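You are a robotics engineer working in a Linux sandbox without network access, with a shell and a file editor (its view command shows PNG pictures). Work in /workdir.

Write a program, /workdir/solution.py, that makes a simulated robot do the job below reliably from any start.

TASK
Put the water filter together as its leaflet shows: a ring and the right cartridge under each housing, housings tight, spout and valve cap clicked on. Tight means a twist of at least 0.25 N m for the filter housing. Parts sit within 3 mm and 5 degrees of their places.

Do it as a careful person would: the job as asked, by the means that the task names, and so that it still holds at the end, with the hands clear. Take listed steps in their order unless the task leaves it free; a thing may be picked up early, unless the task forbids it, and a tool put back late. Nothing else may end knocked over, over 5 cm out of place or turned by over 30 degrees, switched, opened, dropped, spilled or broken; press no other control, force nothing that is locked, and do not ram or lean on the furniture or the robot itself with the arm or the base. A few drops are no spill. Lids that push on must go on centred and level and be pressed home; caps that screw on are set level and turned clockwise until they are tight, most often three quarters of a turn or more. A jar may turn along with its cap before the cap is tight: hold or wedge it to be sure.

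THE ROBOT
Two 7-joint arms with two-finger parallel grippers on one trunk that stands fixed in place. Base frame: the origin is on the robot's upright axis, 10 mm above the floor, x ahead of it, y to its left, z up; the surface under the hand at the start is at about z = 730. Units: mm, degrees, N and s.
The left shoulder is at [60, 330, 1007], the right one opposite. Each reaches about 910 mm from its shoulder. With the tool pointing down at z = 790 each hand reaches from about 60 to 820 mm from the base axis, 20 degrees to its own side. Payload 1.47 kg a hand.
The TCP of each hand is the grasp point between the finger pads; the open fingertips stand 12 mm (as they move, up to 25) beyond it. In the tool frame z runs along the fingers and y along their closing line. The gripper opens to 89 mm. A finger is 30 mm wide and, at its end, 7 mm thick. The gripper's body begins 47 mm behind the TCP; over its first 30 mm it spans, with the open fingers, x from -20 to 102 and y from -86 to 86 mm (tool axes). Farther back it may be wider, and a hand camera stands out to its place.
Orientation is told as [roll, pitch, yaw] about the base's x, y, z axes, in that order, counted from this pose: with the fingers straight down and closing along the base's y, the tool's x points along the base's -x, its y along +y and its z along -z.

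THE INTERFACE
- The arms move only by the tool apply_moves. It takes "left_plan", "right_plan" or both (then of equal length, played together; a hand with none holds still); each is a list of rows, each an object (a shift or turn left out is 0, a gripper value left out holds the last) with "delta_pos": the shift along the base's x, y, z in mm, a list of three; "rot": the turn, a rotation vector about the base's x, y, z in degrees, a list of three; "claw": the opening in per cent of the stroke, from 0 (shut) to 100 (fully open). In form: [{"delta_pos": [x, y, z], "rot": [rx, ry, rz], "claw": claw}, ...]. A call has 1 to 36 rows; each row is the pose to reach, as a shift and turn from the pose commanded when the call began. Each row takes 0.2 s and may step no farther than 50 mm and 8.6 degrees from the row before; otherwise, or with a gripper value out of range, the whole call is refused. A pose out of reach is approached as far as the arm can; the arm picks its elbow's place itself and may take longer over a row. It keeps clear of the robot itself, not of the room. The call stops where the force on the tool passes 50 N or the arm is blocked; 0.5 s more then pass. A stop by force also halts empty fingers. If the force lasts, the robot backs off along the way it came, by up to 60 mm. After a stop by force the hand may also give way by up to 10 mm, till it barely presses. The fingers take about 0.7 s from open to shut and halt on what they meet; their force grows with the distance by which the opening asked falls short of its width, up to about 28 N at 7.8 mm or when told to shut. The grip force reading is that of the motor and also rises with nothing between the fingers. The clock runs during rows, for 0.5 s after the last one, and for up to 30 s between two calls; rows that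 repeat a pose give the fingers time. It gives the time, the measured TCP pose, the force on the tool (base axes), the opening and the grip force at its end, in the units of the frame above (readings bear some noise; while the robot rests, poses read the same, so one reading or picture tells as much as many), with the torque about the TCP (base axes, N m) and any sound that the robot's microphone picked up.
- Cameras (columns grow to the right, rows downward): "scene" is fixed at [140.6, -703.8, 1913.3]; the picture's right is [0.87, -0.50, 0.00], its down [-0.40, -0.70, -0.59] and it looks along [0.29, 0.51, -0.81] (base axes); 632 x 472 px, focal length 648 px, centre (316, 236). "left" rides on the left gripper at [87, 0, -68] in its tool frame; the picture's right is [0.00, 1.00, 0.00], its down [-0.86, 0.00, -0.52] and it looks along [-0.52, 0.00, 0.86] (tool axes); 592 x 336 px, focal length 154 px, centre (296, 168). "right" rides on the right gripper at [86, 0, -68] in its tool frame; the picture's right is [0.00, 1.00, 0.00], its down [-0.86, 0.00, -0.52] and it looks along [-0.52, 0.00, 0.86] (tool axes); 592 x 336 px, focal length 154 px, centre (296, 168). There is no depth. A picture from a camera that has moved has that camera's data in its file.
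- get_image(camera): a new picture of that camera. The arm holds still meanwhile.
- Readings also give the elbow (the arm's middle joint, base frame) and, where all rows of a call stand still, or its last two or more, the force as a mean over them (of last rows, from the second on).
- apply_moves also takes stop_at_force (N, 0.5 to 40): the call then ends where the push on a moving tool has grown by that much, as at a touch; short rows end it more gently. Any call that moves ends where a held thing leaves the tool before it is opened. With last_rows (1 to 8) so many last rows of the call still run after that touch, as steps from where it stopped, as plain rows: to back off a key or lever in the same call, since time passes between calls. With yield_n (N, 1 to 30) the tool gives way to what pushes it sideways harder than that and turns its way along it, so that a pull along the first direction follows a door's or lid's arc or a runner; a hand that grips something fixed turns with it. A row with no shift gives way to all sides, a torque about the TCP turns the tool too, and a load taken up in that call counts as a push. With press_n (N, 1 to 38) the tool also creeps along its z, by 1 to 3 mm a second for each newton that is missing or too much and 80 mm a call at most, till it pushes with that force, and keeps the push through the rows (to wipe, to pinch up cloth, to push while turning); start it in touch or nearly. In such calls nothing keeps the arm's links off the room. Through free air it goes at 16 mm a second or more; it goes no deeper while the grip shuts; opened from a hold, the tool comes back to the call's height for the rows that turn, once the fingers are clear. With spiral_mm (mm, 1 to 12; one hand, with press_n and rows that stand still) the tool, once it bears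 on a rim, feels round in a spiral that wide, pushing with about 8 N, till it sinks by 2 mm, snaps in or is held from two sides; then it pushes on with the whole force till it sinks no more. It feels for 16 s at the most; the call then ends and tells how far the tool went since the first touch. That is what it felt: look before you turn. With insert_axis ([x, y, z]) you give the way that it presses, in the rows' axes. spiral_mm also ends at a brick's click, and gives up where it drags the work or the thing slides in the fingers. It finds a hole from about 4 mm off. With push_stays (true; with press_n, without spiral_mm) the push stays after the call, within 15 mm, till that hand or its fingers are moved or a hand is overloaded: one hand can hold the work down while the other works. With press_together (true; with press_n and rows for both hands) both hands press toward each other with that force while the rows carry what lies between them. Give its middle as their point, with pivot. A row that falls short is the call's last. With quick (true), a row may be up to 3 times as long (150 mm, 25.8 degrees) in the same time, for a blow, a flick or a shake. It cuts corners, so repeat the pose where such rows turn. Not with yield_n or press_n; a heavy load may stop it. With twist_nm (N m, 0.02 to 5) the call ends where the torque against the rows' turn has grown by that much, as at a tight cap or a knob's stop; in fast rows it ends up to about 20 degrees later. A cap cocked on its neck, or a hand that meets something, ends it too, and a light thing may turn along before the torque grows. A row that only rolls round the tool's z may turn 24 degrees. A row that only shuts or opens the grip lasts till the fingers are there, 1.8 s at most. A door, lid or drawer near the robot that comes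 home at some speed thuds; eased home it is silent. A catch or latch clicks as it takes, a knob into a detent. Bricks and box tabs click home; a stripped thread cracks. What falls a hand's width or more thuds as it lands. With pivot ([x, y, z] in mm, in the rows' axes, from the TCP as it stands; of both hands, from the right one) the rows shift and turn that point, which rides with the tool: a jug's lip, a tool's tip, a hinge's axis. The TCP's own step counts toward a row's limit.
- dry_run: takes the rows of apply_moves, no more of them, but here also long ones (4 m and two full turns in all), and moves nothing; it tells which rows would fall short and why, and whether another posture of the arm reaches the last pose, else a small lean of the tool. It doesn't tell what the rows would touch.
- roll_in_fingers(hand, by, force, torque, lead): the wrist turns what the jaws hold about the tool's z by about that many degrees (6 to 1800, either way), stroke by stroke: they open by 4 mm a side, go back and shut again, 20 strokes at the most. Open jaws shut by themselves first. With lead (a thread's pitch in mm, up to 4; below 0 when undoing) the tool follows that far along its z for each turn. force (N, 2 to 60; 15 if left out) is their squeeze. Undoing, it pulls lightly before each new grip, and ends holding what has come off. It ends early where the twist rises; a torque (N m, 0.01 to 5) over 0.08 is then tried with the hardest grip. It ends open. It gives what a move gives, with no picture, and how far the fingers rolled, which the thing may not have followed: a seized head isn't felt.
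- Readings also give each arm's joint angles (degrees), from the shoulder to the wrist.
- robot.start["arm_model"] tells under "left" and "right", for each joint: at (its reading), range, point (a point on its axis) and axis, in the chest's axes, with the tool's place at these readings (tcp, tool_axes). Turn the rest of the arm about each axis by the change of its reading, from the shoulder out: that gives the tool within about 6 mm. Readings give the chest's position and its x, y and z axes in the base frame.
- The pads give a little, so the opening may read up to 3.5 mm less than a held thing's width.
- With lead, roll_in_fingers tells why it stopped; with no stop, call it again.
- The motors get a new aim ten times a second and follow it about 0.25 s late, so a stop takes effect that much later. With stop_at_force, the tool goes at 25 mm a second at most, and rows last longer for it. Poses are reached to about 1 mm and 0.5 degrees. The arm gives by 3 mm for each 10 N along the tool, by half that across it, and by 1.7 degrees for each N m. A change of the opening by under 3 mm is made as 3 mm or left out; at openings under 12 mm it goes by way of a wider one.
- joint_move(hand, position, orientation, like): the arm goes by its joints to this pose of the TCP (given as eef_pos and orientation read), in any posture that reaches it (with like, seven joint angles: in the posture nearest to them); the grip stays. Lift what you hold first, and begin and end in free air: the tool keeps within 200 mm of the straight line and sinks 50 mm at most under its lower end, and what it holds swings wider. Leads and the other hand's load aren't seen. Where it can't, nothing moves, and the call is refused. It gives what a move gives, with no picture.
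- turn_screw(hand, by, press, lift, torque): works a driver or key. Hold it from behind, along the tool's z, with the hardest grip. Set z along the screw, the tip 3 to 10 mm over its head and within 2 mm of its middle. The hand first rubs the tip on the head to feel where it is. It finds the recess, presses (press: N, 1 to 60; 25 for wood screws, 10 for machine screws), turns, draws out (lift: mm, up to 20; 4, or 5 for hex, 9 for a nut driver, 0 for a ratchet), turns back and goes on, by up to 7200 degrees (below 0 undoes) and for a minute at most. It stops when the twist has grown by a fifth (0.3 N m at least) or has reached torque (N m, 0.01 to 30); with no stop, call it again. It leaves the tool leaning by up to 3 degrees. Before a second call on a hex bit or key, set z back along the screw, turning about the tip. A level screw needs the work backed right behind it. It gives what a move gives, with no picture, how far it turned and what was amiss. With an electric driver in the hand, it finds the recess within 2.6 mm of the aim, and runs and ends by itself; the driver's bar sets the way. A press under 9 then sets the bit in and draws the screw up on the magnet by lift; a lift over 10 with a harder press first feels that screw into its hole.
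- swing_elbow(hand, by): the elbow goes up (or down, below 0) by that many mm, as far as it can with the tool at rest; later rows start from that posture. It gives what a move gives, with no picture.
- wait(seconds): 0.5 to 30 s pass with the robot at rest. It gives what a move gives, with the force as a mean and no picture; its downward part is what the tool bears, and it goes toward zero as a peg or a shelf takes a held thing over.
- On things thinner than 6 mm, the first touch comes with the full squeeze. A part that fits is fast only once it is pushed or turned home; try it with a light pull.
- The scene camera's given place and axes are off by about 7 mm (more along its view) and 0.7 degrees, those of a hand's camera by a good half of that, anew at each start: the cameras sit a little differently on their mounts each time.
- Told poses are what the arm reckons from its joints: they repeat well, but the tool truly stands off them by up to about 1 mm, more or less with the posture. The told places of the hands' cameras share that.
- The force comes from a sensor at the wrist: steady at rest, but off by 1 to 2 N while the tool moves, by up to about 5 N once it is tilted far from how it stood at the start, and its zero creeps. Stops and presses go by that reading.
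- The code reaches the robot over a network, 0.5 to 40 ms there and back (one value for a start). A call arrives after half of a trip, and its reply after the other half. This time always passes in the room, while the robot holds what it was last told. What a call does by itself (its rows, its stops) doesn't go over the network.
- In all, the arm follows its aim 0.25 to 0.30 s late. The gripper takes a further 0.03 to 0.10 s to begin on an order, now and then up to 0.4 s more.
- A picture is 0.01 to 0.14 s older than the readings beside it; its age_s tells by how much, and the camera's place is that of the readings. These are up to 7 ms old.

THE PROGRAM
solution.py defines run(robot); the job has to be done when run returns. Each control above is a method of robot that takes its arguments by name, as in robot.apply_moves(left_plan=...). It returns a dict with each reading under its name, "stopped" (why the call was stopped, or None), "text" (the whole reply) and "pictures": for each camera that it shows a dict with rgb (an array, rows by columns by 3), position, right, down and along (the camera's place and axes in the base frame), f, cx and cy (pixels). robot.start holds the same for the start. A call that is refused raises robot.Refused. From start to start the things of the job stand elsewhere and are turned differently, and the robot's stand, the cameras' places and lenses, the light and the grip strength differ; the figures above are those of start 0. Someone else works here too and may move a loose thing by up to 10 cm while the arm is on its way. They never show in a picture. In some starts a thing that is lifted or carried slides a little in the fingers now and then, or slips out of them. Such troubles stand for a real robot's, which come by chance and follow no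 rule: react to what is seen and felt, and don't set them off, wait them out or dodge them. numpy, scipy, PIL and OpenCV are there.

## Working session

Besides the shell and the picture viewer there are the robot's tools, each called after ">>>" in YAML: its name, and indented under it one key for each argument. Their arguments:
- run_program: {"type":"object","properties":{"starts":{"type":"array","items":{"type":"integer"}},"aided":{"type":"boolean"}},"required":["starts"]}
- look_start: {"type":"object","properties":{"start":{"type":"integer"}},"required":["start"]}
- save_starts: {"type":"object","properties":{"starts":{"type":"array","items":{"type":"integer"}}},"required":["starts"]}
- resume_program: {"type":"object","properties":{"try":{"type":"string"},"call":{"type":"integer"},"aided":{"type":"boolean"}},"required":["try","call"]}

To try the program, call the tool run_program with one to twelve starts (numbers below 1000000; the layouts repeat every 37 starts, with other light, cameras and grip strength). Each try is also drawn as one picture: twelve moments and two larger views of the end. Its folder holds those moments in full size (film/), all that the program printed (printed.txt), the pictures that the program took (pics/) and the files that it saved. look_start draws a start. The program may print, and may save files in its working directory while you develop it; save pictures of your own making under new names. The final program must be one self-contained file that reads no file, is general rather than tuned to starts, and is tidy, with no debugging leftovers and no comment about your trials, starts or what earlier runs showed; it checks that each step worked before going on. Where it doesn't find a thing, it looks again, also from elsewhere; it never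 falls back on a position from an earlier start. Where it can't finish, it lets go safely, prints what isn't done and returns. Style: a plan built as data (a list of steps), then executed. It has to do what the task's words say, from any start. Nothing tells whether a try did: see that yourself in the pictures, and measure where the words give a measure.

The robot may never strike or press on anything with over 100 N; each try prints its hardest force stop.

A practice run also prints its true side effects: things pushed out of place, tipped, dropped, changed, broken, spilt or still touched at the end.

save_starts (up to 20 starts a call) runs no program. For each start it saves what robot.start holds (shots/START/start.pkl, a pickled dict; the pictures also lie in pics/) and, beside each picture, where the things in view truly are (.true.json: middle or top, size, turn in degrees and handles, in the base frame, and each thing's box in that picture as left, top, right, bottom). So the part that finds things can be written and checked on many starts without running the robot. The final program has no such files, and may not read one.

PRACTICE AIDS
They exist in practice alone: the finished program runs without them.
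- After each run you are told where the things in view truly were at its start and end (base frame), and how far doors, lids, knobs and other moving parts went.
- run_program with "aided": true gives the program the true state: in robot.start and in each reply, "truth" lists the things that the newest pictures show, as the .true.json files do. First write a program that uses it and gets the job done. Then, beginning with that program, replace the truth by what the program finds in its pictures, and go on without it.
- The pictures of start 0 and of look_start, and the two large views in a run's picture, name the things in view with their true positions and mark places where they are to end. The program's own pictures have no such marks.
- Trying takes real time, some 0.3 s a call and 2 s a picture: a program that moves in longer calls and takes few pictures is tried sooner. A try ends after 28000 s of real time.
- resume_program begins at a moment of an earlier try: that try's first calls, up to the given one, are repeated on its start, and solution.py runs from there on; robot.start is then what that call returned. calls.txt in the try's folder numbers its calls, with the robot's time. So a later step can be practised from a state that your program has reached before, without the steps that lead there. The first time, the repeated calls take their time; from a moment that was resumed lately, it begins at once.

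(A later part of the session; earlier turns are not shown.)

```bash
cd /workdir && cat src/10_head.py src/20_arm.py
```

```text
"""Assemble the three-stage water filter as its leaflet shows.

The hand cameras are calibrated on the outlines of the filter base and the two boards, and every
part is located by fitting its outline.  PLAN lists the leaflet's steps.  Each step is a loop of
look, carry, fasten and check, so a part that lies down, is out of one hand's reach, has been
moved or has slipped is simply taken up again from where it is seen.

Units: mm, degrees, N and N m, in the robot's base frame unless a name says otherwise.
"""
from collections import namedtuple
from copy import copy
from functools import cache, cached_property
from itertools import product

import cv2
import numpy as np
from scipy import ndimage
from scipy.optimize import least_squares
from scipy.spatial.transform import Rotation


class Trouble(Exception):
    """An action did not work out."""


class Lost(Trouble):
    """The bench is no longer as it was last seen."""


class Balked(Trouble):
    """An arm could not go where it was sent."""


UPSETS = (Trouble, ValueError)  # a fit that has nothing to work on raises the latter


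# ---------------------------------------------------------------- geometry

UP = np.array([0.0, 0.0, 1.0])


def unit(v):
    return v / np.maximum(np.linalg.norm(v, axis=-1, keepdims=True), 1e-9)


def wrap(angle):
    return (angle + 180.0) % 360.0 - 180.0


def bearing(v):
    return np.degrees(np.arctan2(v[..., 1], v[..., 0]))


def toward(angle):
    """The level unit vector(s) with that bearing."""
    a = np.radians(angle)
    return np.array([np.cos(a), np.sin(a), 0 * a]).T


def rotation(vector):
    return Rotation.from_rotvec(np.asarray(vector, float), degrees=True).as_matrix()


def flat_distance(a, b):
    return np.linalg.norm((a - b)[..., :2], axis=-1)


def ramp(x, zero, one):
    return np.clip((x - zero) / (one - zero), 0.0, 1.0)


class Frame(namedtuple("Frame", "at axes")):
    """A rigid pose: its origin, and its axes as columns."""

    @staticmethod
    def upright(at, yaw=0.0):
        return Frame(np.asarray(at, float), rotation(UP * yaw))

    def out(self, points):
        return np.asarray(points, float) @ self.axes.T + self.at

    def into(self, points):
        return (points - self.at) @ self.axes

    def carrying(self, local):
        return Frame(self.out(local.at), self.axes @ local.axes)

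    def seen_from(self, other):
        return Frame(other.into(self.at), np.linalg.solve(other.axes, self.axes))

    def nudged(self, change):
        """Shifted by change[:3] and turned about its origin by change[3:]."""
        return Frame(self.at + change[:3], rotation(change[3:]) @ self.axes)

    def shifted(self, shift):
        return Frame(self.at + shift, self.axes)

    @property
    def axis(self):
        return self.axes[:, 2]

    @property
    def yaw(self):
        return float(bearing(self.axes[:, 0]))

    @property
    def tilt(self):
        return float(np.degrees(np.arccos(np.clip(self.axes[2, 2], -1, 1))))


class Pose(namedtuple("Pose", "at turn lean")):
    """A tool pose whose closing line is level.

    turn is the bearing of the camera's side; a positive lean points the fingers to that side.
    """

    @property
    def frame(self):
        side, a = toward(self.turn), np.radians(self.lean)
        x, z = side * np.cos(a) + UP * np.sin(a), side * np.sin(a) - UP * np.cos(a)
        return Frame(self.at, np.column_stack([x, toward(self.turn - 90.0), z]))

    def shifted(self, shift):
        return Pose(self.at + shift, self.turn, self.lean)

    def at_height(self, z):
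        return self.shifted(UP * (z - self.at[2]))


# ---------------------------------------------------------------- the arms

FULL_GAP = 88.8
LOOK_DOWN = 31.0            # the lean at which a hand's camera looks straight down
UPPER_ARM, FOREARM, WRIST_OFFSET, TOOL_LENGTH = 297.6, 351.1, 76.0, 247.0
FOREARM_CRANK = 12.75       # the angle between the forearm's axis and the line from elbow to wrist
MAX_ROWS = 36
MAX_DESCENT = 18.0          # the most that a row goes down, so that an unforeseen touch is no blow

# The arm's bearing, the wrist's room outward and inward, the wrist's two angles, and the forearm's two ends.
Posture = namedtuple("Posture", "heading far near bend roll wrist elbow")


def tip_length(gap):
    """How far the fingertips stand beyond the TCP: they swing on 55 mm links."""
    return np.sqrt(55.0 ** 2 - (gap / 2 - 8.9) ** 2) - 30.0


def hand_boxes(gap):
    """The hand as boxes (x, y and z ranges) in the tool frame; the fingers come first."""
    half, tip = gap / 2, tip_length(gap)
    finger = [((-15, 15), (half, half + 8), (tip - 18, tip)),
              ((-15, 15), (half, half + 14), (tip - 38, tip - 18)),
              ((-15, 15), (half + 2, half + 24), (tip - 52, tip - 38)),
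              ((-15, 15), (half / 2 + 8, half + 38), (-85, tip - 52))]
    boxes = [(x, sorted(side * np.array(y)), z) for x, y, z in finger for side in (1, -1)]
    knuckles = 68 + 0.4 * half
    return np.array(boxes + [((-22, 22), (-50, 50), (-75, -46)),
                             ((-15, 15), (half / 2 + 20, knuckles), (-85, -40)),
                             ((-15, 15), (-knuckles, -half / 2 - 20), (-85, -40)),
                             ((-60, 38), (-25, 25), (-125, -73)),
                             ((-38, 38), (-52, 52), (-150, -75)),
                             ((-42, 42), (-60, 60), (-180, -150)),
                             ((-50, 50), (-55, 55), (-290, -180)),
                             ((68, 103), (-14, 14), (-90, -48))], float)


def box_corners(boxes):
    return boxes[:, range(3), list(product((0, 1), repeat=3))]


class Arm:
    """One arm with its gripper and camera."""

    def __init__(self, link, name):
        self.link, self.name = link, name
        self.side = 1.0 if name == "left" else -1.0
        start = link.robot.start
        chest = Frame(np.array(start["chest position"]), np.array(start["chest axes"]).T)
        self.shoulder = chest.out(start["arm_model"][name]["point"][0])
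        self.mount = np.zeros(6)    # the camera's error of place and turn, in its own axes
        self.casts = []             # the bench's hue in each of its pictures
        self.idle = np.zeros(3)     # the force that was last read in free air
        self.balked = []            # the poses that it has failed to get to
        self.parked = True

    def read(self, what):
        return np.array(self.link.last[f"{self.name}_{what}"], float)

    @property
    def gap(self):
        return float(self.read("finger_gap"))

    @property
    def push(self):
        return self.read("force") - self.idle

    @property
    def has_leant(self):
        return "leant on" in self.link.last["text"]

    @property
    def frame(self):
        turned = Rotation.from_euler("xyz", self.read("orientation"), degrees=True).as_matrix()
        return Frame(self.read("eef_pos"), turned @ np.diag([-1.0, 1.0, -1.0]))

    @property
    def pose(self):
        at, axes = self.frame
        return Pose(at, float(bearing(axes[:, 1])) + 90.0,
                    float(np.degrees(np.arctan2(axes[2, 0], -axes[2, 2]))))

    def posture(self, pose):
        """How the arm stands at a pose when its elbow is up."""
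        x, y, along = pose.frame.axes.T
        hub = pose.at - TOOL_LENGTH * along - self.shoulder
        forearm = toward(bearing(hub))
        for _ in range(3):
            offset = unit(forearm - along * (forearm @ along))
            wrist = hub - WRIST_OFFSET * offset
            span, outward = np.linalg.norm(wrist), toward(bearing(wrist))
            cosine = (FOREARM ** 2 + span ** 2 - UPPER_ARM ** 2) / (2 * FOREARM * span)
            slope = np.arcsin(wrist[2] / span) - np.arccos(np.clip(cosine, -1, 1))
            rise = slope - np.radians(FOREARM_CRANK)
            bend = 90 + np.degrees(rise - np.arctan2(along @ outward, -along[2]))
            if bend > 5:
                forearm = outward * np.cos(rise) + UP * np.sin(rise)
        elbow = wrist - FOREARM * (outward * np.cos(slope) + UP * np.sin(slope))
        return Posture(bearing(wrist), UPPER_ARM + FOREARM - span, wrist @ outward - 140, bend,
                       np.degrees(np.arctan2(offset @ y, offset @ x)), self.shoulder + wrist, self.shoulder + elbow)

    def slack(self, pose):
        """How far a pose is within the arm's reach and the wrist's range, and clear of the other arm."""
        _, far, near, bend, roll, *_ = self.posture(pose)
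        ends = pose.frame.out([(0, 0, 0), (0, 0, -TOOL_LENGTH)])
        apart = ((ends - self.park_pose().at * [1, -1, 1]) @ toward(60.0 * self.side)).min()
        return min(far - 6, near, 2 * (bend - 18), 155 - bend, 0.7 * (155 - abs(roll)), apart - 230)

    def eased(self, pose):
        """A pose close by that neither stretches the arm out nor straightens the wrist."""
        for _ in range(40):
            heading, far, near, bend, *_ = self.posture(pose)
            if (bend < 15 or near < -20) and abs(pose.lean) > 2:
                pose = pose._replace(lean=pose.lean - 2 * np.sign(pose.lean))
            elif far < 4:
                pose = pose.shifted(-4 * toward(heading))
            else:
                break
        return pose

    def park_pose(self):
        at = self.shoulder + [310.0, 110.0 * self.side, 30.0]
        return Pose(at, 0.0, LOOK_DOWN - 6)

    def untangle(self):
        """Go up and to the parking place, with the elbow up and the wrist in the middle of its range."""
        pose = self.park_pose()
        if flat_distance(self.pose.at, pose.at) > 20:
            self.play(self.rows_to([self.eased(self.pose.at_height(pose.at[2] + 40))], 42.0, 7.5))
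        angles = Rotation.from_matrix(pose.frame.axes @ np.diag([-1.0, 1.0, -1.0]))
        swing = -self.side * float(self.posture(pose).heading)
        self.link.call("joint_move", hand=self.name, position=pose.at.tolist(),
                       orientation=angles.as_euler("xyz", degrees=True).tolist(),
                       like=[swing, -35, 0, 125, 0, 60, swing])

    def raise_elbow(self, allowed_sag):
        sag = float(self.posture(self.pose).elbow[2] - self.read("elbow")[2])
        if sag > allowed_sag:
            self.link.call("swing_elbow", hand=self.name, by=sag - allowed_sag / 5)

    def balk(self, pose, how):
        self.balked.append(pose)
        raise Balked(f"the {self.name} arm {how}")

    def misgivings(self, pose):
        """How often the arm has failed to get to a pose like this one."""
        return sum(flat_distance(pose.at, other.at) < 100 and abs(wrap(pose.turn - other.turn)) < 25
                   and abs(pose.lean - other.lean) < 15 for other in self.balked)

    def turn_between(self, start, end):
        """The turn from one pose to another that does not cross the end of the wrist's range."""
        before, after = self.posture(start), self.posture(end)
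        rough = after.heading + after.roll - before.heading - before.roll
        return rough + wrap(end.turn - start.turn - rough)

    def rows_to(self, poses, step, turn_step):
        origin, last = self.frame, self.pose
        askew = Rotation.from_matrix(last.frame.axes @ origin.axes.T).as_rotvec(degrees=True)
        count = int((np.linalg.norm(askew) + 6) // 7)
        rows = [{"rot": (askew * (i + 1) / count).tolist()} for i in range(count)]
        for pose in poses:
            shift, turn, lean = pose.at - last.at, self.turn_between(last, pose), pose.lean - last.lean
            size = max(np.linalg.norm(shift) / step, -shift[2] / MAX_DESCENT, np.hypot(turn, lean) / turn_step)
            shares = list(np.arange(1, np.ceil(size) + 1) / max(np.ceil(size), 1)) or [1.0]
            if size > 1:
                shares.insert(-1, 1 - 0.25 / len(shares))
            for s in shares:
                at, axes = Pose(last.at + s * shift, last.turn + s * turn, last.lean + s * lean).frame
                spin = Rotation.from_matrix(axes @ origin.axes.T).as_rotvec(degrees=True)
                rows.append({"delta_pos": (at - origin.at).tolist(), "rot": spin.tolist()})
            last = pose
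        return rows

    def play(self, rows, **options):
        """Run rows of any number; tells whether something stopped them."""
        shift, turn = np.zeros(3), Rotation.identity()
        for i in range(0, len(rows), MAX_ROWS):
            plan = []
            for row in rows[i:i + MAX_ROWS]:
                at = np.array(row.get("delta_pos", np.zeros(3)))
                spin = Rotation.from_rotvec(row.get("rot", np.zeros(3)), degrees=True)
                plan.append({**row, "delta_pos": (at - shift).tolist(),
                             "rot": (spin * turn.inv()).as_rotvec(degrees=True).tolist()})
            if self.link.call("apply_moves", **{f"{self.name}_plan": plan}, **options)["stopped"]:
                return True
            shift, turn = at, spin
        return False

    def move(self, *poses, gap=None, step=42.0):
        """Move through free air; fingers that are to open do so on the way, but they narrow beforehand."""
        if gap is not None and gap < self.gap - 3:
            self.set_gap(gap)
        for way in (poses, poses[-1:]):
            rows = self.rows_to(way, step, 7.5)
            rows.append(dict(rows[-1]))
            if gap is not None:
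                rows[0]["claw"] = min(100.0, 100.0 * gap / FULL_GAP)
            stopped = self.play(rows) or self.has_leant or np.linalg.norm(self.push) > 7.5
            miss = np.linalg.norm(self.frame.at - poses[-1].at)
            if stopped or miss < 3:
                break
        if stopped and "left the tool" in self.link.last["text"]:
            raise Trouble("the part has slipped out")
        if stopped or miss > 8:
            self.balk(poses[-1], "was stopped on its way" if stopped else "fell short")
        self.idle = self.read("force")

    def jog(self, shift):
        """A short, straight move that may begin or end in touch."""
        count = int(np.linalg.norm(shift) // 10) + 1
        return self.play([{"delta_pos": (shift * min(i / count, 1)).tolist()} for i in range(1, count + 2)])

    def bear_down(self, force, give=1.0):
        """Take one step toward pushing down with that force, giving way to the side; tells whether it is reached."""
        excess = (self.push - force * UP) * [give, give, 1]
        return np.linalg.norm(excess) < 2.5 or self.jog(np.clip(excess * [0.2, 0.2, 0.45], -2.5, 8))

    def relax(self):
        for _ in range(10):
            if self.bear_down(0):
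                return

    def feel_to(self, pose, force, step=5.0):
        """Move slowly; tells whether the hand met that force on the way."""
        met = self.play(self.rows_to([pose], step, 4.0), stop_at_force=force)
        if self.has_leant:
            self.balk(pose, "has touched something")
        return met

    def picture(self):
        return View(self, self.link.call("get_image", camera=self.name)["pictures"][self.name])

    def set_gap(self, gap):
        claw = float(np.clip(100.0 * gap / FULL_GAP, 0, 100))
        self.link.call("apply_moves", **{f"{self.name}_plan": [{"claw": claw}]})


class Link:
    """The way to the robot; it keeps the last readings and what has been heard."""

    def __init__(self, robot):
        self.robot, self.last, self.heard = robot, robot.start, ""

    def call(self, control, **arguments):
        try:
            reply = getattr(self.robot, control)(**arguments)
        except self.robot.Refused as refusal:
            raise Trouble(f"{control} was refused: {refusal}") from refusal
        self.last = {**self.last, **reply}
        self.heard += " ".join(line for line in reply["text"].splitlines() if line.startswith("heard"))
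        return reply
```

>>> run_program:
  starts: [160,161,162,163,164,165,166,167,168,169,170,171]

```text
start 160: the program ran to its end; ended at 698 s after 299 calls; force stops 0; side effects: none; picture: runs/039_start160/film.png
truly, at the start (base frame, mm): filter base middle [588.0, -115.0, 776.0], turned 72.0 degrees; cotton cartridge middle [627.0, 101.0, 802.0], turned -4.0 degrees; carbon cartridge middle [736.0, 121.0, 802.0], turned -91.0 degrees; ceramic cartridge middle [524.0, 134.0, 802.0], turned 168.0 degrees; sealing ring middle [546.0, -380.0, 766.0], turned -91.0 degrees; sealing ring middle [636.0, -382.0, 766.0], turned -91.0 degrees; sealing ring middle [726.0, -384.0, 766.0], turned -91.0 degrees; filter housing middle [558.0, 210.0, 804.0], turned -91.0 degrees; filter housing middle [648.0, 208.0, 804.0], turned -91.0 degrees; filter housing middle [738.0, 206.0, 804.0], turned -91.0 degrees; swan-neck spout middle [687.0, -468.0, 833.0], turned 179.0 degrees; valve cap middle [466.0, -381.0, 757.0], turned 179.0 degrees; seal board middle [635.0, -422.0, 762.0], turned -91.0 degrees; cartridge board middle [647.0, 168.0, 752.0], turned -91.0 degrees
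truly, at the end (base frame, mm): filter base middle [588.0, -115.0, 776.0], turned 71.0 degrees; cotton cartridge middle [550.0, -228.0, 826.0], turned -51.0 degrees; carbon cartridge middle [577.0, -147.0, 826.0], turned -91.0 degrees; ceramic cartridge middle [604.0, -67.0, 826.0], turned -163.0 degrees; sealing ring middle [604.0, -67.0, 782.0], turned -55.0 degrees; filter housing middle [577.0, -147.0, 832.0], turned -69.0 degrees; filter housing middle [604.0, -67.0, 832.0], turned -143.0 degrees; filter housing middle [550.0, -228.0, 832.0], turned -158.0 degrees; swan-neck spout middle [617.0, 55.0, 858.0], turned 72.0 degrees; valve cap middle [655.0, 4.0, 792.0], turned -166.0 degrees; seal board middle [634.0, -422.0, 762.0], turned -91.0 degrees
done: ring on collar 1
done: ring on collar 2
done: ring on collar 3
done: cotton cartridge on spigot 1
done: carbon cartridge on spigot 2
done: ceramic cartridge on spigot 3
done: housing 1 screwed tight
done: housing 2 screwed tight
done: housing 3 screwed tight
done: valve cap clicked on
done: spout clicked on

start 161: the program ran to its end; ended at 755 s after 328 calls; force stops 0; side effects: none; picture: runs/039_start161/film.png
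truly, at the start (base frame, mm): filter base middle [558.0, -12.0, 776.0], turned -152.0 degrees; cotton cartridge middle [490.0, 293.0, 802.0], turned -77.0 degrees; carbon cartridge middle [590.0, 291.0, 802.0], turned -67.0 degrees; ceramic cartridge middle [385.0, 274.0, 802.0], turned 54.0 degrees; sealing ring middle [557.0, -232.0, 766.0], turned -84.0 degrees; sealing ring middle [646.0, -222.0, 766.0], turned -84.0 degrees; sealing ring middle [736.0, -212.0, 766.0], turned -84.0 degrees; filter housing middle [340.0, 341.0, 782.0], turned -143.0 degrees; filter housing middle [472.0, 376.0, 804.0], turned -77.0 degrees; filter housing middle [559.0, 396.0, 804.0], turned -77.0 degrees; swan-neck spout middle [708.0, -301.0, 834.0], turned -174.0 degrees; valve cap middle [540.0, -344.0, 766.0], turned 58.0 degrees; cartridge board middle [480.0, 337.0, 752.0], turned -77.0 degrees; seal board middle [651.0, -262.0, 762.0], turned -84.0 degrees
truly, at the end (base frame, mm): filter base middle [557.0, -12.0, 776.0], turned -152.0 degrees; cotton cartridge middle [662.0, 44.0, 826.0], turned -77.0 degrees; carbon cartridge middle [587.0, 4.0, 826.0], turned -99.0 degrees; ceramic cartridge middle [513.0, -36.0, 826.0], turned 42.0 degrees; sealing ring middle [512.0, -36.0, 782.0], turned -54.0 degrees; sealing ring middle [588.0, 4.0, 782.0], turned -52.0 degrees; sealing ring middle [662.0, 44.0, 782.0], turned 8.0 degrees; filter housing middle [512.0, -35.0, 832.0], turned -141.0 degrees; filter housing middle [587.0, 4.0, 832.0], turned -101.0 degrees; filter housing middle [663.0, 44.0, 832.0], turned -177.0 degrees; swan-neck spout middle [419.0, -114.0, 859.0], turned -152.0 degrees; valve cap middle [427.0, -51.0, 793.0], turned 96.0 degrees; cartridge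 board middle [480.0, 337.0, 752.0], turned -77.0 degrees; peg middle [512.0, 662.0, 789.0], turned -76.0 degrees; thumb nut middle [534.0, 611.0, 764.0], turned -76.0 degrees; peg middle [573.0, 676.0, 789.0], turned -76.0 degrees
done: ring on collar 1
done: ring on collar 2
done: ring on collar 3
done: cotton cartridge on spigot 1
done: carbon cartridge on spigot 2
done: ceramic cartridge on spigot 3
done: housing 1 screwed tight
done: housing 2 screwed tight
housing 3 screwed tight: the part has slipped out
done: housing 3 screwed tight
done: valve cap clicked on
done: spout clicked on

start 162: the program ran to its end; ended at 772 s after 344 calls; force stops 0; side effects: none; picture: runs/039_start162/film.png
truly, at the start (base frame, mm): filter base middle [500.0, -118.0, 760.0], turned 173.0 degrees; cotton cartridge middle [582.0, 80.0, 786.0], turned 81.0 degrees; carbon cartridge middle [646.0, 82.0, 786.0], turned -95.0 degrees; ceramic cartridge middle [373.0, 101.0, 778.0], turned 15.0 degrees; sealing ring middle [417.0, -433.0, 750.0], turned -104.0 degrees; sealing ring middle [505.0, -454.0, 750.0], turned -104.0 degrees; sealing ring middle [592.0, -476.0, 750.0], turned -104.0 degrees; filter housing middle [437.0, 186.0, 767.0], turned 174.0 degrees; filter housing middle [564.0, 175.0, 788.0], turned -95.0 degrees; filter housing middle [654.0, 167.0, 788.0], turned -95.0 degrees; swan-neck spout middle [535.0, -549.0, 818.0], turned 166.0 degrees; valve cap middle [366.0, -517.0, 750.0], turned 6.0 degrees; seal board middle [495.0, -493.0, 746.0], turned -104.0 degrees; cartridge board middle [561.0, 135.0, 736.0], turned -95.0 degrees; filter leaflet middle [790.0, -210.0, 865.0], turned -96.0 degrees
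truly, at the end (base frame, mm): filter base middle [500.0, -117.0, 760.0], turned 173.0 degrees; cotton cartridge middle [617.0, -131.0, 810.0], turned 66.0 degrees; carbon cartridge middle [533.0, -121.0, 810.0], turned -140.0 degrees; ceramic cartridge middle [449.0, -111.0, 810.0], turned -15.0 degrees; sealing ring middle [449.0, -111.0, 766.0], turned -90.0 degrees; sealing ring middle [617.0, -131.0, 766.0], turned -53.0 degrees; filter housing middle [449.0, -111.0, 816.0], turned 6.0 degrees; filter housing middle [618.0, -131.0, 816.0], turned -136.0 degrees; filter housing middle [533.0, -121.0, 816.0], turned -105.0 degrees; swan-neck spout middle [328.0, -123.0, 843.0], turned 174.0 degrees; valve cap middle [369.0, -76.0, 777.0], turned 96.0 degrees; seal board middle [495.0, -492.0, 746.0], turned -104.0 degrees; peg middle [672.0, 417.0, 773.0], turned -96.0 degrees; thumb nut middle [676.0, 363.0, 748.0], turned -96.0 degrees; peg middle [734.0, 411.0, 773.0], turned -96.0 degrees
done: ring on collar 1
done: ring on collar 2
done: ring on collar 3
done: cotton cartridge on spigot 1
done: carbon cartridge on spigot 2
done: ceramic cartridge on spigot 3
done: housing 1 screwed tight
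done: housing 2 screwed tight
done: housing 3 screwed tight
done: valve cap clicked on
done: spout clicked on

start 163: the program ran to its end; ended at 628 s after 276 calls; force stops 0; side effects: none; picture: runs/039_start163/film.png
truly, at the start (base frame, mm): filter base middle [527.0, 8.0, 766.0], turned -46.0 degrees; cotton cartridge middle [551.0, 251.0, 792.0], turned 61.0 degrees; carbon cartridge middle [616.0, 202.0, 792.0], turned 154.0 degrees; ceramic cartridge middle [421.0, 241.0, 792.0], turned 39.0 degrees; sealing ring middle [456.0, -304.0, 756.0], turned -101.0 degrees; sealing ring middle [545.0, -321.0, 756.0], turned -101.0 degrees; sealing ring middle [633.0, -338.0, 756.0], turned -101.0 degrees; filter housing middle [465.0, 328.0, 794.0], turned -99.0 degrees; filter housing middle [554.0, 315.0, 794.0], turned -99.0 degrees; filter housing middle [643.0, 302.0, 794.0], turned -99.0 degrees; swan-neck spout middle [580.0, -415.0, 824.0], turned 169.0 degrees; valve cap middle [421.0, -413.0, 756.0], turned 107.0 degrees; cartridge board middle [548.0, 275.0, 742.0], turned -99.0 degrees; seal board middle [537.0, -360.0, 752.0], turned -101.0 degrees
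truly, at the end (base frame, mm): filter base middle [527.0, 9.0, 766.0], turned -46.0 degrees; cotton cartridge middle [444.0, 95.0, 816.0], turned 91.0 degrees; carbon cartridge middle [503.0, 33.0, 816.0], turned 140.0 degrees; ceramic cartridge middle [562.0, -29.0, 816.0], turned 69.0 degrees; sealing ring middle [562.0, -29.0, 772.0], turned -55.0 degrees; sealing ring middle [444.0, 95.0, 772.0], turned -9.0 degrees; sealing ring middle [503.0, 33.0, 772.0], turned -69.0 degrees; filter housing middle [445.0, 95.0, 822.0], turned -136.0 degrees; filter housing middle [503.0, 33.0, 822.0], turned -136.0 degrees; filter housing middle [562.0, -28.0, 822.0], turned -134.0 degrees; swan-neck spout middle [663.0, -96.0, 848.0], turned -46.0 degrees; valve cap middle [600.0, -106.0, 783.0], turned -163.0 degrees; seal board middle [537.0, -360.0, 752.0], turned -101.0 degrees; cartridge board middle [548.0, 275.0, 742.0], turned -98.0 degrees; peg middle [684.0, 565.0, 779.0], turned -96.0 degrees; thumb nut middle [689.0, 510.0, 754.0], turned -96.0 degrees
done: ring on collar 1
done: ring on collar 2
done: ring on collar 3
done: cotton cartridge on spigot 1
done: carbon cartridge on spigot 2
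done: ceramic cartridge on spigot 3
done: housing 1 screwed tight
done: housing 2 screwed tight
done: housing 3 screwed tight
done: valve cap clicked on
done: spout clicked on

start 164: the program ran to its end; ended at 678 s after 296 calls; force stops 0; side effects: none; picture: runs/039_start164/film.png
truly, at the start (base frame, mm): filter base middle [566.0, -58.0, 763.0], turned 95.0 degrees; cotton cartridge middle [543.0, 177.0, 789.0], turned -39.0 degrees; carbon cartridge middle [638.0, 180.0, 789.0], turned -2.0 degrees; ceramic cartridge middle [377.0, 181.0, 781.0], turned 28.0 degrees; sealing ring middle [434.0, -324.0, 753.0], turned -95.0 degrees; sealing ring middle [524.0, -332.0, 753.0], turned -95.0 degrees; sealing ring middle [613.0, -340.0, 753.0], turned -95.0 degrees; filter housing middle [471.0, 283.0, 791.0], turned -93.0 degrees; filter housing middle [561.0, 278.0, 791.0], turned -93.0 degrees; filter housing middle [651.0, 273.0, 791.0], turned -93.0 degrees; swan-neck spout middle [569.0, -421.0, 821.0], turned 175.0 degrees; valve cap middle [391.0, -447.0, 753.0], turned 153.0 degrees; cartridge board middle [559.0, 238.0, 739.0], turned -93.0 degrees; seal board middle [520.0, -372.0, 749.0], turned -95.0 degrees
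truly, at the end (base frame, mm): filter base middle [565.0, -57.0, 763.0], turned 95.0 degrees; cotton cartridge middle [576.0, -175.0, 813.0], turned -39.0 degrees; carbon cartridge middle [569.0, -91.0, 813.0], turned -3.0 degrees; ceramic cartridge middle [561.0, -6.0, 813.0], turned 28.0 degrees; sealing ring middle [562.0, -6.0, 769.0], turned -35.0 degrees; sealing ring middle [575.0, -175.0, 769.0], turned -81.0 degrees; filter housing middle [576.0, -176.0, 819.0], turned 141.0 degrees; filter housing middle [561.0, -6.0, 819.0], turned -142.0 degrees; filter housing middle [568.0, -91.0, 819.0], turned -147.0 degrees; swan-neck spout middle [525.0, 110.0, 846.0], turned 95.0 degrees; seal board middle [520.0, -372.0, 749.0], turned -95.0 degrees; cartridge board middle [559.0, 238.0, 739.0], turned -93.0 degrees; peg middle [679.0, 542.0, 776.0], turned -93.0 degrees; thumb nut middle [687.0, 488.0, 751.0], turned -93.0 degrees
done: ring on collar 1
done: ring on collar 2
done: ring on collar 3
done: cotton cartridge on spigot 1
done: carbon cartridge on spigot 2
done: ceramic cartridge on spigot 3
done: housing 1 screwed tight
done: housing 2 screwed tight
done: housing 3 screwed tight
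done: valve cap clicked on
done: spout clicked on

start 165: the program ran to its end; ended at 811 s after 380 calls; force stops 0; side effects: none; picture: runs/039_start165/film.png
truly, at the start (base frame, mm): filter base middle [562.0, 127.0, 769.0], turned -26.0 degrees; cotton cartridge middle [549.0, 327.0, 795.0], turned -45.0 degrees; carbon cartridge middle [649.0, 359.0, 795.0], turned -79.0 degrees; ceramic cartridge middle [440.0, 337.0, 795.0], turned -107.0 degrees; sealing ring middle [579.0, -195.0, 759.0], turned -85.0 degrees; sealing ring middle [668.0, -188.0, 759.0], turned -85.0 degrees; sealing ring middle [758.0, -180.0, 759.0], turned -85.0 degrees; filter housing middle [456.0, 409.0, 797.0], turned -79.0 degrees; filter housing middle [543.0, 412.0, 777.0], turned 175.0 degrees; filter housing middle [633.0, 442.0, 797.0], turned -79.0 degrees; swan-neck spout middle [728.0, -268.0, 827.0], turned -175.0 degrees; valve cap middle [568.0, -312.0, 759.0], turned -73.0 degrees; seal board middle [672.0, -227.0, 755.0], turned -85.0 degrees; cartridge board middle [552.0, 386.0, 745.0], turned -79.0 degrees
truly, at the end (base frame, mm): filter base middle [560.0, 128.0, 769.0], turned -26.0 degrees; cotton cartridge middle [454.0, 180.0, 819.0], turned -59.0 degrees; carbon cartridge middle [530.0, 143.0, 819.0], turned -64.0 degrees; ceramic cartridge middle [606.0, 105.0, 819.0], turned -167.0 degrees; sealing ring middle [454.0, 180.0, 775.0], turned -50.0 degrees; sealing ring middle [530.0, 143.0, 775.0], turned -55.0 degrees; sealing ring middle [606.0, 106.0, 775.0], turned 6.0 degrees; filter housing middle [454.0, 181.0, 825.0], turned -119.0 degrees; filter housing middle [606.0, 105.0, 825.0], turned 96.0 degrees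; filter housing middle [530.0, 143.0, 825.0], turned -123.0 degrees; swan-neck spout middle [724.0, 76.0, 852.0], turned -26.0 degrees; valve cap middle [669.0, 45.0, 786.0], turned -165.0 degrees; cartridge board middle [552.0, 386.0, 745.0], turned -79.0 degrees; thumb nut middle [618.0, 659.0, 757.0], turned -79.0 degrees; peg middle [598.0, 711.0, 782.0], turned -79.0 degrees
done: ring on collar 1
done: ring on collar 2
done: ring on collar 3
done: cotton cartridge on spigot 1
done: carbon cartridge on spigot 2
done: ceramic cartridge on spigot 3
done: housing 1 screwed tight
done: housing 2 screwed tight
done: housing 3 screwed tight
done: valve cap clicked on
done: spout clicked on

start 166: the program ran to its end; ended at 783 s after 400 calls; force stops 0; side effects: none; picture: runs/039_start166/film.png
truly, at the start (base frame, mm): filter base middle [632.0, 6.0, 775.0], turned -31.0 degrees; cotton cartridge middle [652.0, 203.0, 801.0], turned 103.0 degrees; carbon cartridge middle [756.0, 215.0, 801.0], turned -93.0 degrees; ceramic cartridge middle [493.0, 210.0, 793.0], turned -175.0 degrees; sealing ring middle [545.0, -298.0, 765.0], turned -96.0 degrees; sealing ring middle [635.0, -307.0, 765.0], turned -96.0 degrees; sealing ring middle [724.0, -317.0, 765.0], turned -96.0 degrees; filter housing middle [580.0, 308.0, 803.0], turned -93.0 degrees; filter housing middle [670.0, 304.0, 803.0], turned -93.0 degrees; filter housing middle [760.0, 300.0, 803.0], turned -93.0 degrees; swan-neck spout middle [678.0, -397.0, 833.0], turned 174.0 degrees; valve cap middle [458.0, -336.0, 757.0], turned 102.0 degrees; seal board middle [631.0, -347.0, 761.0], turned -96.0 degrees
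truly, at the end (base frame, mm): filter base middle [631.0, 7.0, 775.0], turned -31.0 degrees; cotton cartridge middle [530.0, 69.0, 825.0], turned 85.0 degrees; carbon cartridge middle [603.0, 25.0, 825.0], turned -78.0 degrees; ceramic cartridge middle [675.0, -20.0, 825.0], turned -115.0 degrees; sealing ring middle [676.0, -19.0, 781.0], turned -53.0 degrees; sealing ring middle [603.0, 25.0, 781.0], turned -46.0 degrees; sealing ring middle [531.0, 70.0, 781.0], turned -52.0 degrees; filter housing middle [530.0, 70.0, 831.0], turned -131.0 degrees; filter housing middle [602.0, 25.0, 831.0], turned -129.0 degrees; filter housing middle [675.0, -19.0, 831.0], turned -159.0 degrees; swan-neck spout middle [790.0, -60.0, 857.0], turned -32.0 degrees; valve cap middle [732.0, -85.0, 792.0], turned -4.0 degrees; seal board middle [629.0, -346.0, 761.0], turned -96.0 degrees; cartridge board middle [668.0, 264.0, 751.0], turned -93.0 degrees
done: ring on collar 1
done: ring on collar 2
done: ring on collar 3
done: cotton cartridge on spigot 1
done: carbon cartridge on spigot 2
done: ceramic cartridge on spigot 3
done: housing 1 screwed tight
done: housing 2 screwed tight
done: housing 3 screwed tight
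done: valve cap clicked on
spout clicked on: the spout has moved
done: spout clicked on

start 167: the program ran to its end; ended at 650 s after 284 calls; force stops 0; side effects: none; picture: runs/039_start167/film.png
truly, at the start (base frame, mm): filter base middle [444.0, -142.0, 774.0], turned -120.0 degrees; cotton cartridge middle [480.0, 139.0, 800.0], turned 14.0 degrees; carbon cartridge middle [600.0, 113.0, 800.0], turned -93.0 degrees; ceramic cartridge middle [381.0, 142.0, 800.0], turned -19.0 degrees; sealing ring middle [400.0, -417.0, 764.0], turned -89.0 degrees; sealing ring middle [490.0, -414.0, 764.0], turned -89.0 degrees; sealing ring middle [580.0, -412.0, 764.0], turned -89.0 degrees; filter housing middle [424.0, 207.0, 802.0], turned -93.0 degrees; filter housing middle [514.0, 203.0, 802.0], turned -93.0 degrees; filter housing middle [604.0, 198.0, 802.0], turned -93.0 degrees; swan-neck spout middle [545.0, -498.0, 832.0], turned -179.0 degrees; valve cap middle [310.0, -464.0, 756.0], turned -172.0 degrees; cartridge board middle [512.0, 163.0, 750.0], turned -93.0 degrees; seal board middle [491.0, -454.0, 760.0], turned -89.0 degrees; thumb nut middle [640.0, 412.0, 762.0], turned -93.0 degrees; slotted hanger middle [751.0, 325.0, 770.0], turned -3.0 degrees
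truly, at the end (base frame, mm): filter base middle [443.0, -141.0, 774.0], turned -120.0 degrees; cotton cartridge middle [503.0, -38.0, 824.0], turned -44.0 degrees; carbon cartridge middle [459.0, -112.0, 824.0], turned -153.0 degrees; ceramic cartridge middle [417.0, -185.0, 824.0], turned -58.0 degrees; sealing ring middle [417.0, -186.0, 780.0], turned -59.0 degrees; filter housing middle [417.0, -185.0, 830.0], turned -160.0 degrees; filter housing middle [502.0, -38.0, 830.0], turned -110.0 degrees; filter housing middle [460.0, -112.0, 830.0], turned -164.0 degrees; swan-neck spout middle [379.0, -301.0, 856.0], turned -121.0 degrees; valve cap middle [353.0, -244.0, 791.0], turned -66.0 degrees; seal board middle [491.0, -454.0, 760.0], turned -89.0 degrees; peg middle [633.0, 467.0, 787.0], turned -93.0 degrees; thumb nut middle [640.0, 412.0, 762.0], turned -93.0 degrees; peg middle [696.0, 463.0, 787.0], turned -93.0 degrees; cartridge board middle [512.0, 163.0, 750.0], turned -93.0 degrees; thumb nut middle [710.0, 409.0, 762.0], turned -93.0 degrees
done: ring on collar 1
done: ring on collar 2
done: ring on collar 3
done: cotton cartridge on spigot 1
done: carbon cartridge on spigot 2
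done: ceramic cartridge on spigot 3
done: housing 1 screwed tight
done: housing 2 screwed tight
done: housing 3 screwed tight
done: valve cap clicked on
done: spout clicked on

start 168: the program ran to its end; ended at 777 s after 340 calls; force stops 0; side effects: none; picture: runs/039_start168/film.png
truly, at the start (base frame, mm): filter base middle [614.0, -103.0, 770.0], turned 41.0 degrees; cotton cartridge middle [700.0, 138.0, 796.0], turned 83.0 degrees; carbon cartridge middle [797.0, 138.0, 796.0], turned -97.0 degrees; ceramic cartridge middle [530.0, 197.0, 788.0], turned 5.0 degrees; sealing ring middle [505.0, -333.0, 760.0], turned -102.0 degrees; sealing ring middle [593.0, -351.0, 760.0], turned -102.0 degrees; sealing ring middle [681.0, -369.0, 760.0], turned -102.0 degrees; filter housing middle [628.0, 244.0, 798.0], turned -97.0 degrees; filter housing middle [718.0, 233.0, 798.0], turned -97.0 degrees; filter housing middle [807.0, 222.0, 798.0], turned -97.0 degrees; swan-neck spout middle [627.0, -445.0, 827.0], turned 168.0 degrees; valve cap middle [448.0, -393.0, 759.0], turned -13.0 degrees; seal board middle [585.0, -391.0, 756.0], turned -102.0 degrees
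truly, at the end (base frame, mm): filter base middle [612.0, -102.0, 770.0], turned 41.0 degrees; cotton cartridge middle [522.0, -180.0, 820.0], turned 82.0 degrees; carbon cartridge middle [587.0, -125.0, 820.0], turned 142.0 degrees; ceramic cartridge middle [651.0, -69.0, 820.0], turned -71.0 degrees; sealing ring middle [651.0, -70.0, 776.0], turned -51.0 degrees; filter housing middle [651.0, -69.0, 826.0], turned -29.0 degrees; filter housing middle [522.0, -180.0, 826.0], turned -140.0 degrees; filter housing middle [586.0, -125.0, 826.0], turned -94.0 degrees; swan-neck spout middle [724.0, 29.0, 852.0], turned 41.0 degrees; valve cap middle [730.0, -34.0, 786.0], turned 77.0 degrees; seal board middle [584.0, -390.0, 756.0], turned -102.0 degrees
done: ring on collar 1
done: ring on collar 2
done: ring on collar 3
done: cotton cartridge on spigot 1
done: carbon cartridge on spigot 2
done: ceramic cartridge on spigot 3
done: housing 1 screwed tight
done: housing 2 screwed tight
done: housing 3 screwed tight
done: valve cap clicked on
done: spout clicked on

start 169: the program ran to its end; ended at 715 s after 319 calls; force stops 0; side effects: none; picture: runs/039_start169/film.png
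truly, at the start (base frame, mm): filter base middle [481.0, -139.0, 777.0], turned 51.0 degrees; cotton cartridge middle [553.0, 98.0, 803.0], turned -101.0 degrees; carbon cartridge middle [641.0, 81.0, 803.0], turned -101.0 degrees; ceramic cartridge middle [460.0, 92.0, 803.0], turned -33.0 degrees; sealing ring middle [370.0, -381.0, 767.0], turned -101.0 degrees; sealing ring middle [458.0, -398.0, 767.0], turned -101.0 degrees; sealing ring middle [547.0, -415.0, 767.0], turned -101.0 degrees; filter housing middle [480.0, 199.0, 805.0], turned -101.0 degrees; filter housing middle [569.0, 182.0, 805.0], turned -101.0 degrees; filter housing middle [657.0, 165.0, 805.0], turned -101.0 degrees; swan-neck spout middle [494.0, -491.0, 835.0], turned 169.0 degrees; valve cap middle [311.0, -446.0, 767.0], turned 114.0 degrees; cartridge board middle [561.0, 142.0, 753.0], turned -101.0 degrees; seal board middle [451.0, -437.0, 763.0], turned -101.0 degrees
truly, at the end (base frame, mm): filter base middle [478.0, -138.0, 777.0], turned 50.0 degrees; cotton cartridge middle [402.0, -229.0, 827.0], turned -131.0 degrees; carbon cartridge middle [457.0, -164.0, 827.0], turned -57.0 degrees; ceramic cartridge middle [511.0, -99.0, 827.0], turned -47.0 degrees; sealing ring middle [511.0, -99.0, 783.0], turned -57.0 degrees; sealing ring middle [401.0, -229.0, 783.0], turned -70.0 degrees; filter housing middle [401.0, -229.0, 833.0], turned -139.0 degrees; filter housing middle [456.0, -164.0, 833.0], turned -91.0 degrees; filter housing middle [511.0, -99.0, 833.0], turned -93.0 degrees; swan-neck spout middle [568.0, 9.0, 859.0], turned 50.0 degrees; valve cap middle [584.0, -52.0, 794.0], turned -81.0 degrees; seal board middle [450.0, -437.0, 763.0], turned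 -101.0 degrees; peg middle [723.0, 427.0, 790.0], turned -101.0 degrees; thumb nut middle [722.0, 372.0, 765.0], turned -101.0 degrees
done: ring on collar 1
done: ring on collar 2
done: ring on collar 3
done: cotton cartridge on spigot 1
done: carbon cartridge on spigot 2
done: ceramic cartridge on spigot 3
housing 1 screwed tight: the housing has moved
done: housing 1 screwed tight
done: housing 2 screwed tight
done: housing 3 screwed tight
done: valve cap clicked on
done: spout clicked on

start 170: the program ran to its end; ended at 740 s after 326 calls; force stops 0; side effects: none; picture: runs/039_start170/film.png
truly, at the start (base frame, mm): filter base middle [445.0, -111.0, 772.0], turned 120.0 degrees; cotton cartridge middle [511.0, 134.0, 798.0], turned 103.0 degrees; carbon cartridge middle [625.0, 143.0, 798.0], turned -96.0 degrees; ceramic cartridge middle [446.0, 160.0, 798.0], turned -96.0 degrees; sealing ring middle [370.0, -354.0, 762.0], turned -101.0 degrees; sealing ring middle [458.0, -371.0, 762.0], turned -101.0 degrees; sealing ring middle [546.0, -388.0, 762.0], turned -101.0 degrees; filter housing middle [454.0, 245.0, 800.0], turned -96.0 degrees; filter housing middle [544.0, 236.0, 800.0], turned -96.0 degrees; filter housing middle [633.0, 227.0, 800.0], turned -96.0 degrees; swan-neck spout middle [494.0, -465.0, 830.0], turned 169.0 degrees; valve cap middle [318.0, -414.0, 762.0], turned 97.0 degrees; cartridge board middle [540.0, 196.0, 748.0], turned -96.0 degrees; seal board middle [450.0, -410.0, 758.0], turned -101.0 degrees; thumb nut middle [677.0, 419.0, 760.0], turned -97.0 degrees
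truly, at the end (base frame, mm): filter base middle [442.0, -112.0, 772.0], turned 118.0 degrees; cotton cartridge middle [498.0, -217.0, 822.0], turned 101.0 degrees; carbon cartridge middle [458.0, -142.0, 822.0], turned -97.0 degrees; ceramic cartridge middle [417.0, -68.0, 822.0], turned -97.0 degrees; filter housing middle [458.0, -142.0, 828.0], turned -136.0 degrees; filter housing middle [417.0, -67.0, 828.0], turned -132.0 degrees; filter housing middle [499.0, -217.0, 828.0], turned -139.0 degrees; swan-neck spout middle [337.0, 25.0, 854.0], turned 119.0 degrees; seal board middle [450.0, -410.0, 758.0], turned -101.0 degrees; peg middle [674.0, 474.0, 785.0], turned -97.0 degrees; thumb nut middle [677.0, 419.0, 760.0], turned -97.0 degrees; cartridge board middle [540.0, 196.0, 748.0], turned -96.0 degrees; peg middle [736.0, 466.0, 785.0], turned -97.0 degrees
done: ring on collar 1
done: ring on collar 2
done: ring on collar 3
done: cotton cartridge on spigot 1
done: carbon cartridge on spigot 2
done: ceramic cartridge on spigot 3
done: housing 1 screwed tight
housing 2 screwed tight: the part has slipped out
done: housing 2 screwed tight
done: housing 3 screwed tight
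done: valve cap clicked on
done: spout clicked on

start 171: the program ran to its end; ended at 660 s after 276 calls; force stops 0; side effects: none; picture: runs/039_start171/film.png
truly, at the start (base frame, mm): filter base middle [542.0, -206.0, 761.0], turned -161.0 degrees; cotton cartridge middle [627.0, 29.0, 787.0], turned -103.0 degrees; carbon cartridge middle [714.0, 8.0, 787.0], turned -103.0 degrees; ceramic cartridge middle [462.0, 144.0, 779.0], turned -46.0 degrees; sealing ring middle [404.0, -442.0, 751.0], turned -109.0 degrees; sealing ring middle [489.0, -472.0, 751.0], turned -109.0 degrees; sealing ring middle [574.0, -501.0, 751.0], turned -109.0 degrees; filter housing middle [558.0, 132.0, 789.0], turned -103.0 degrees; filter housing middle [646.0, 112.0, 789.0], turned -103.0 degrees; filter housing middle [734.0, 91.0, 789.0], turned -103.0 degrees; swan-neck spout middle [511.0, -569.0, 818.0], turned 161.0 degrees; valve cap middle [371.0, -495.0, 750.0], turned -87.0 degrees; cartridge board middle [637.0, 73.0, 737.0], turned -103.0 degrees; seal board middle [476.0, -509.0, 747.0], turned -109.0 degrees
truly, at the end (base frame, mm): filter base middle [541.0, -206.0, 761.0], turned -162.0 degrees; cotton cartridge middle [653.0, -169.0, 811.0], turned -119.0 degrees; carbon cartridge middle [573.0, -196.0, 811.0], turned -59.0 degrees; ceramic cartridge middle [492.0, -222.0, 811.0], turned -76.0 degrees; sealing ring middle [493.0, -223.0, 767.0], turned -94.0 degrees; sealing ring middle [654.0, -169.0, 767.0], turned -66.0 degrees; filter housing middle [654.0, -169.0, 817.0], turned -143.0 degrees; filter housing middle [573.0, -196.0, 817.0], turned -66.0 degrees; filter housing middle [492.0, -222.0, 817.0],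 turned -127.0 degrees; swan-neck spout middle [387.0, -284.0, 843.0], turned -161.0 degrees; valve cap middle [405.0, -223.0, 777.0], turned -10.0 degrees; seal board middle [475.0, -508.0, 747.0], turned -109.0 degrees
done: ring on collar 1
done: ring on collar 2
done: ring on collar 3
done: cotton cartridge on spigot 1
done: carbon cartridge on spigot 2
done: ceramic cartridge on spigot 3
done: housing 1 screwed tight
done: housing 2 screwed tight
done: housing 3 screwed tight
done: valve cap clicked on
done: spout clicked on
```

View /workdir/runs/039_start164/film.png

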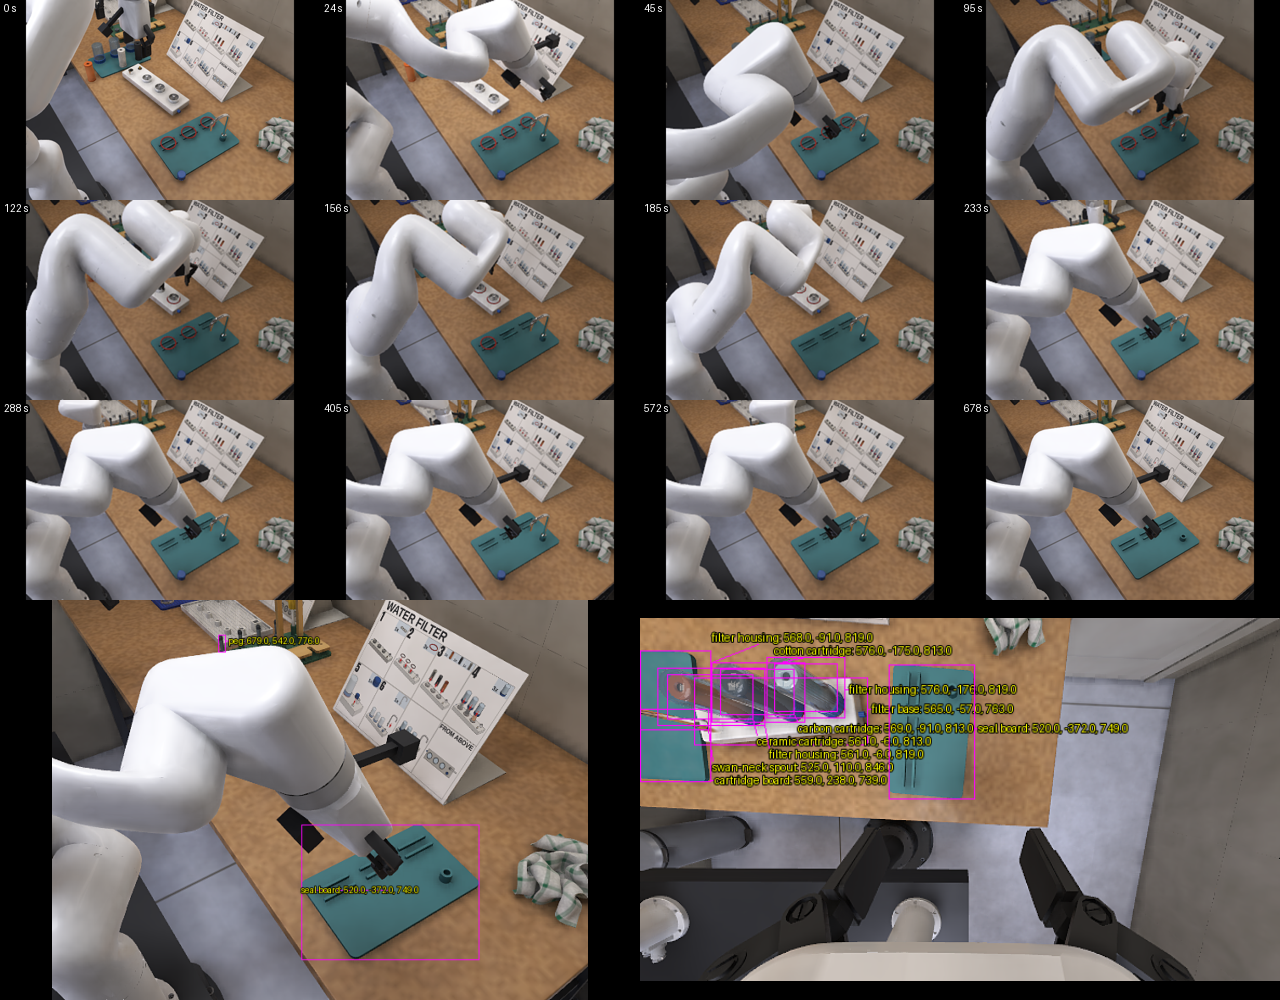

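View /workdir/runs/039_start170/film.png

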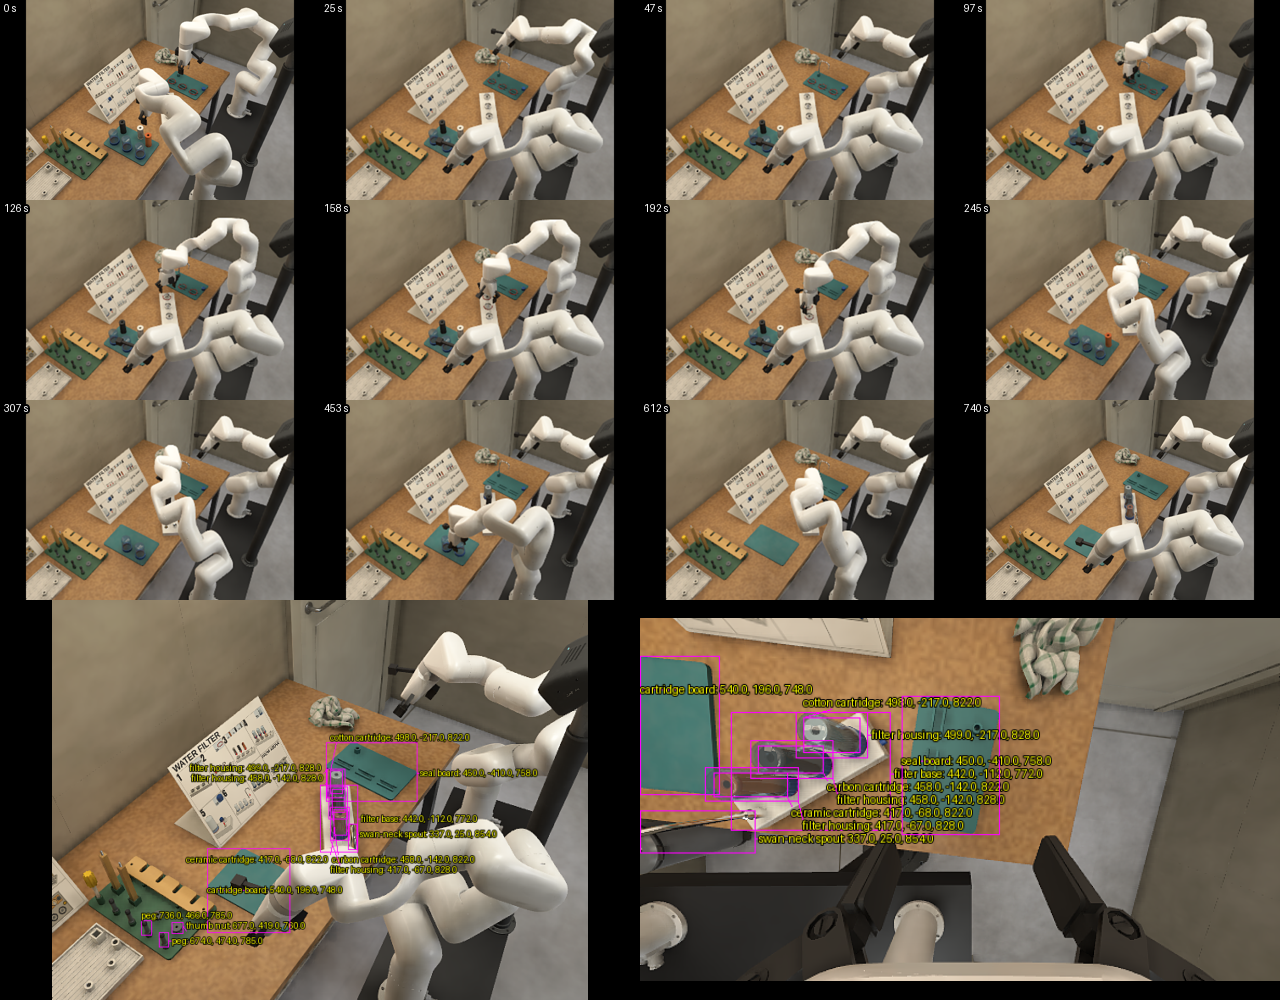

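```bash
cd /workdir && ls runs/039_start164 runs/039_start164/film; ls runs/039_start164/pics | tail -6; ls runs/039_start170/pics | tail -6; grep -n -E "^(COLLARS|VALVE|SOCKET)|COLLARS.*=|VALVE.*=" solution.py; tail -5 runs/039_start164/calls.txt; grep -c roll runs/039_start16*/calls.txt
```

```text
runs/039_start164:
calls.txt
film
film.png
pics
printed.txt
solution.py

runs/039_start164/film:
00_0s.png
01_24s.png
02_45s.png
03_95s.png
04_122s.png
05_156s.png
06_185s.png
07_233s.png
08_288s.png
09_405s.png
10_572s.png
11_678s.png
273_right.json
273_right.png
295_right.json
295_right.png
303_right.json
303_right.png
314_right.json
314_right.png
322_right.json
322_right.png
331_right.json
331_right.png
916:COLLARS, VALVE, SOCKET = [(-85.0, 0.0), (0.0, 0.0), (85.0, 0.0)], (168.7, -26.0), (168.7, 26.0)    # on the base
1167:SOCKET_RIM = 15.0                                   # how far off the spout's foot can be and still stand on the socket
292 668.4 s apply_moves
293 669.3 s apply_moves
294 671.2 s apply_moves
295 676.2 s apply_moves
296 677.5 s joint_move
runs/039_start160/calls.txt:3
runs/039_start161/calls.txt:3
runs/039_start162/calls.txt:3
runs/039_start163/calls.txt:3
runs/039_start164/calls.txt:3
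runs/039_start165/calls.txt:3
runs/039_start166/calls.txt:3
runs/039_start167/calls.txt:3
runs/039_start168/calls.txt:3
runs/039_start169/calls.txt:3
```

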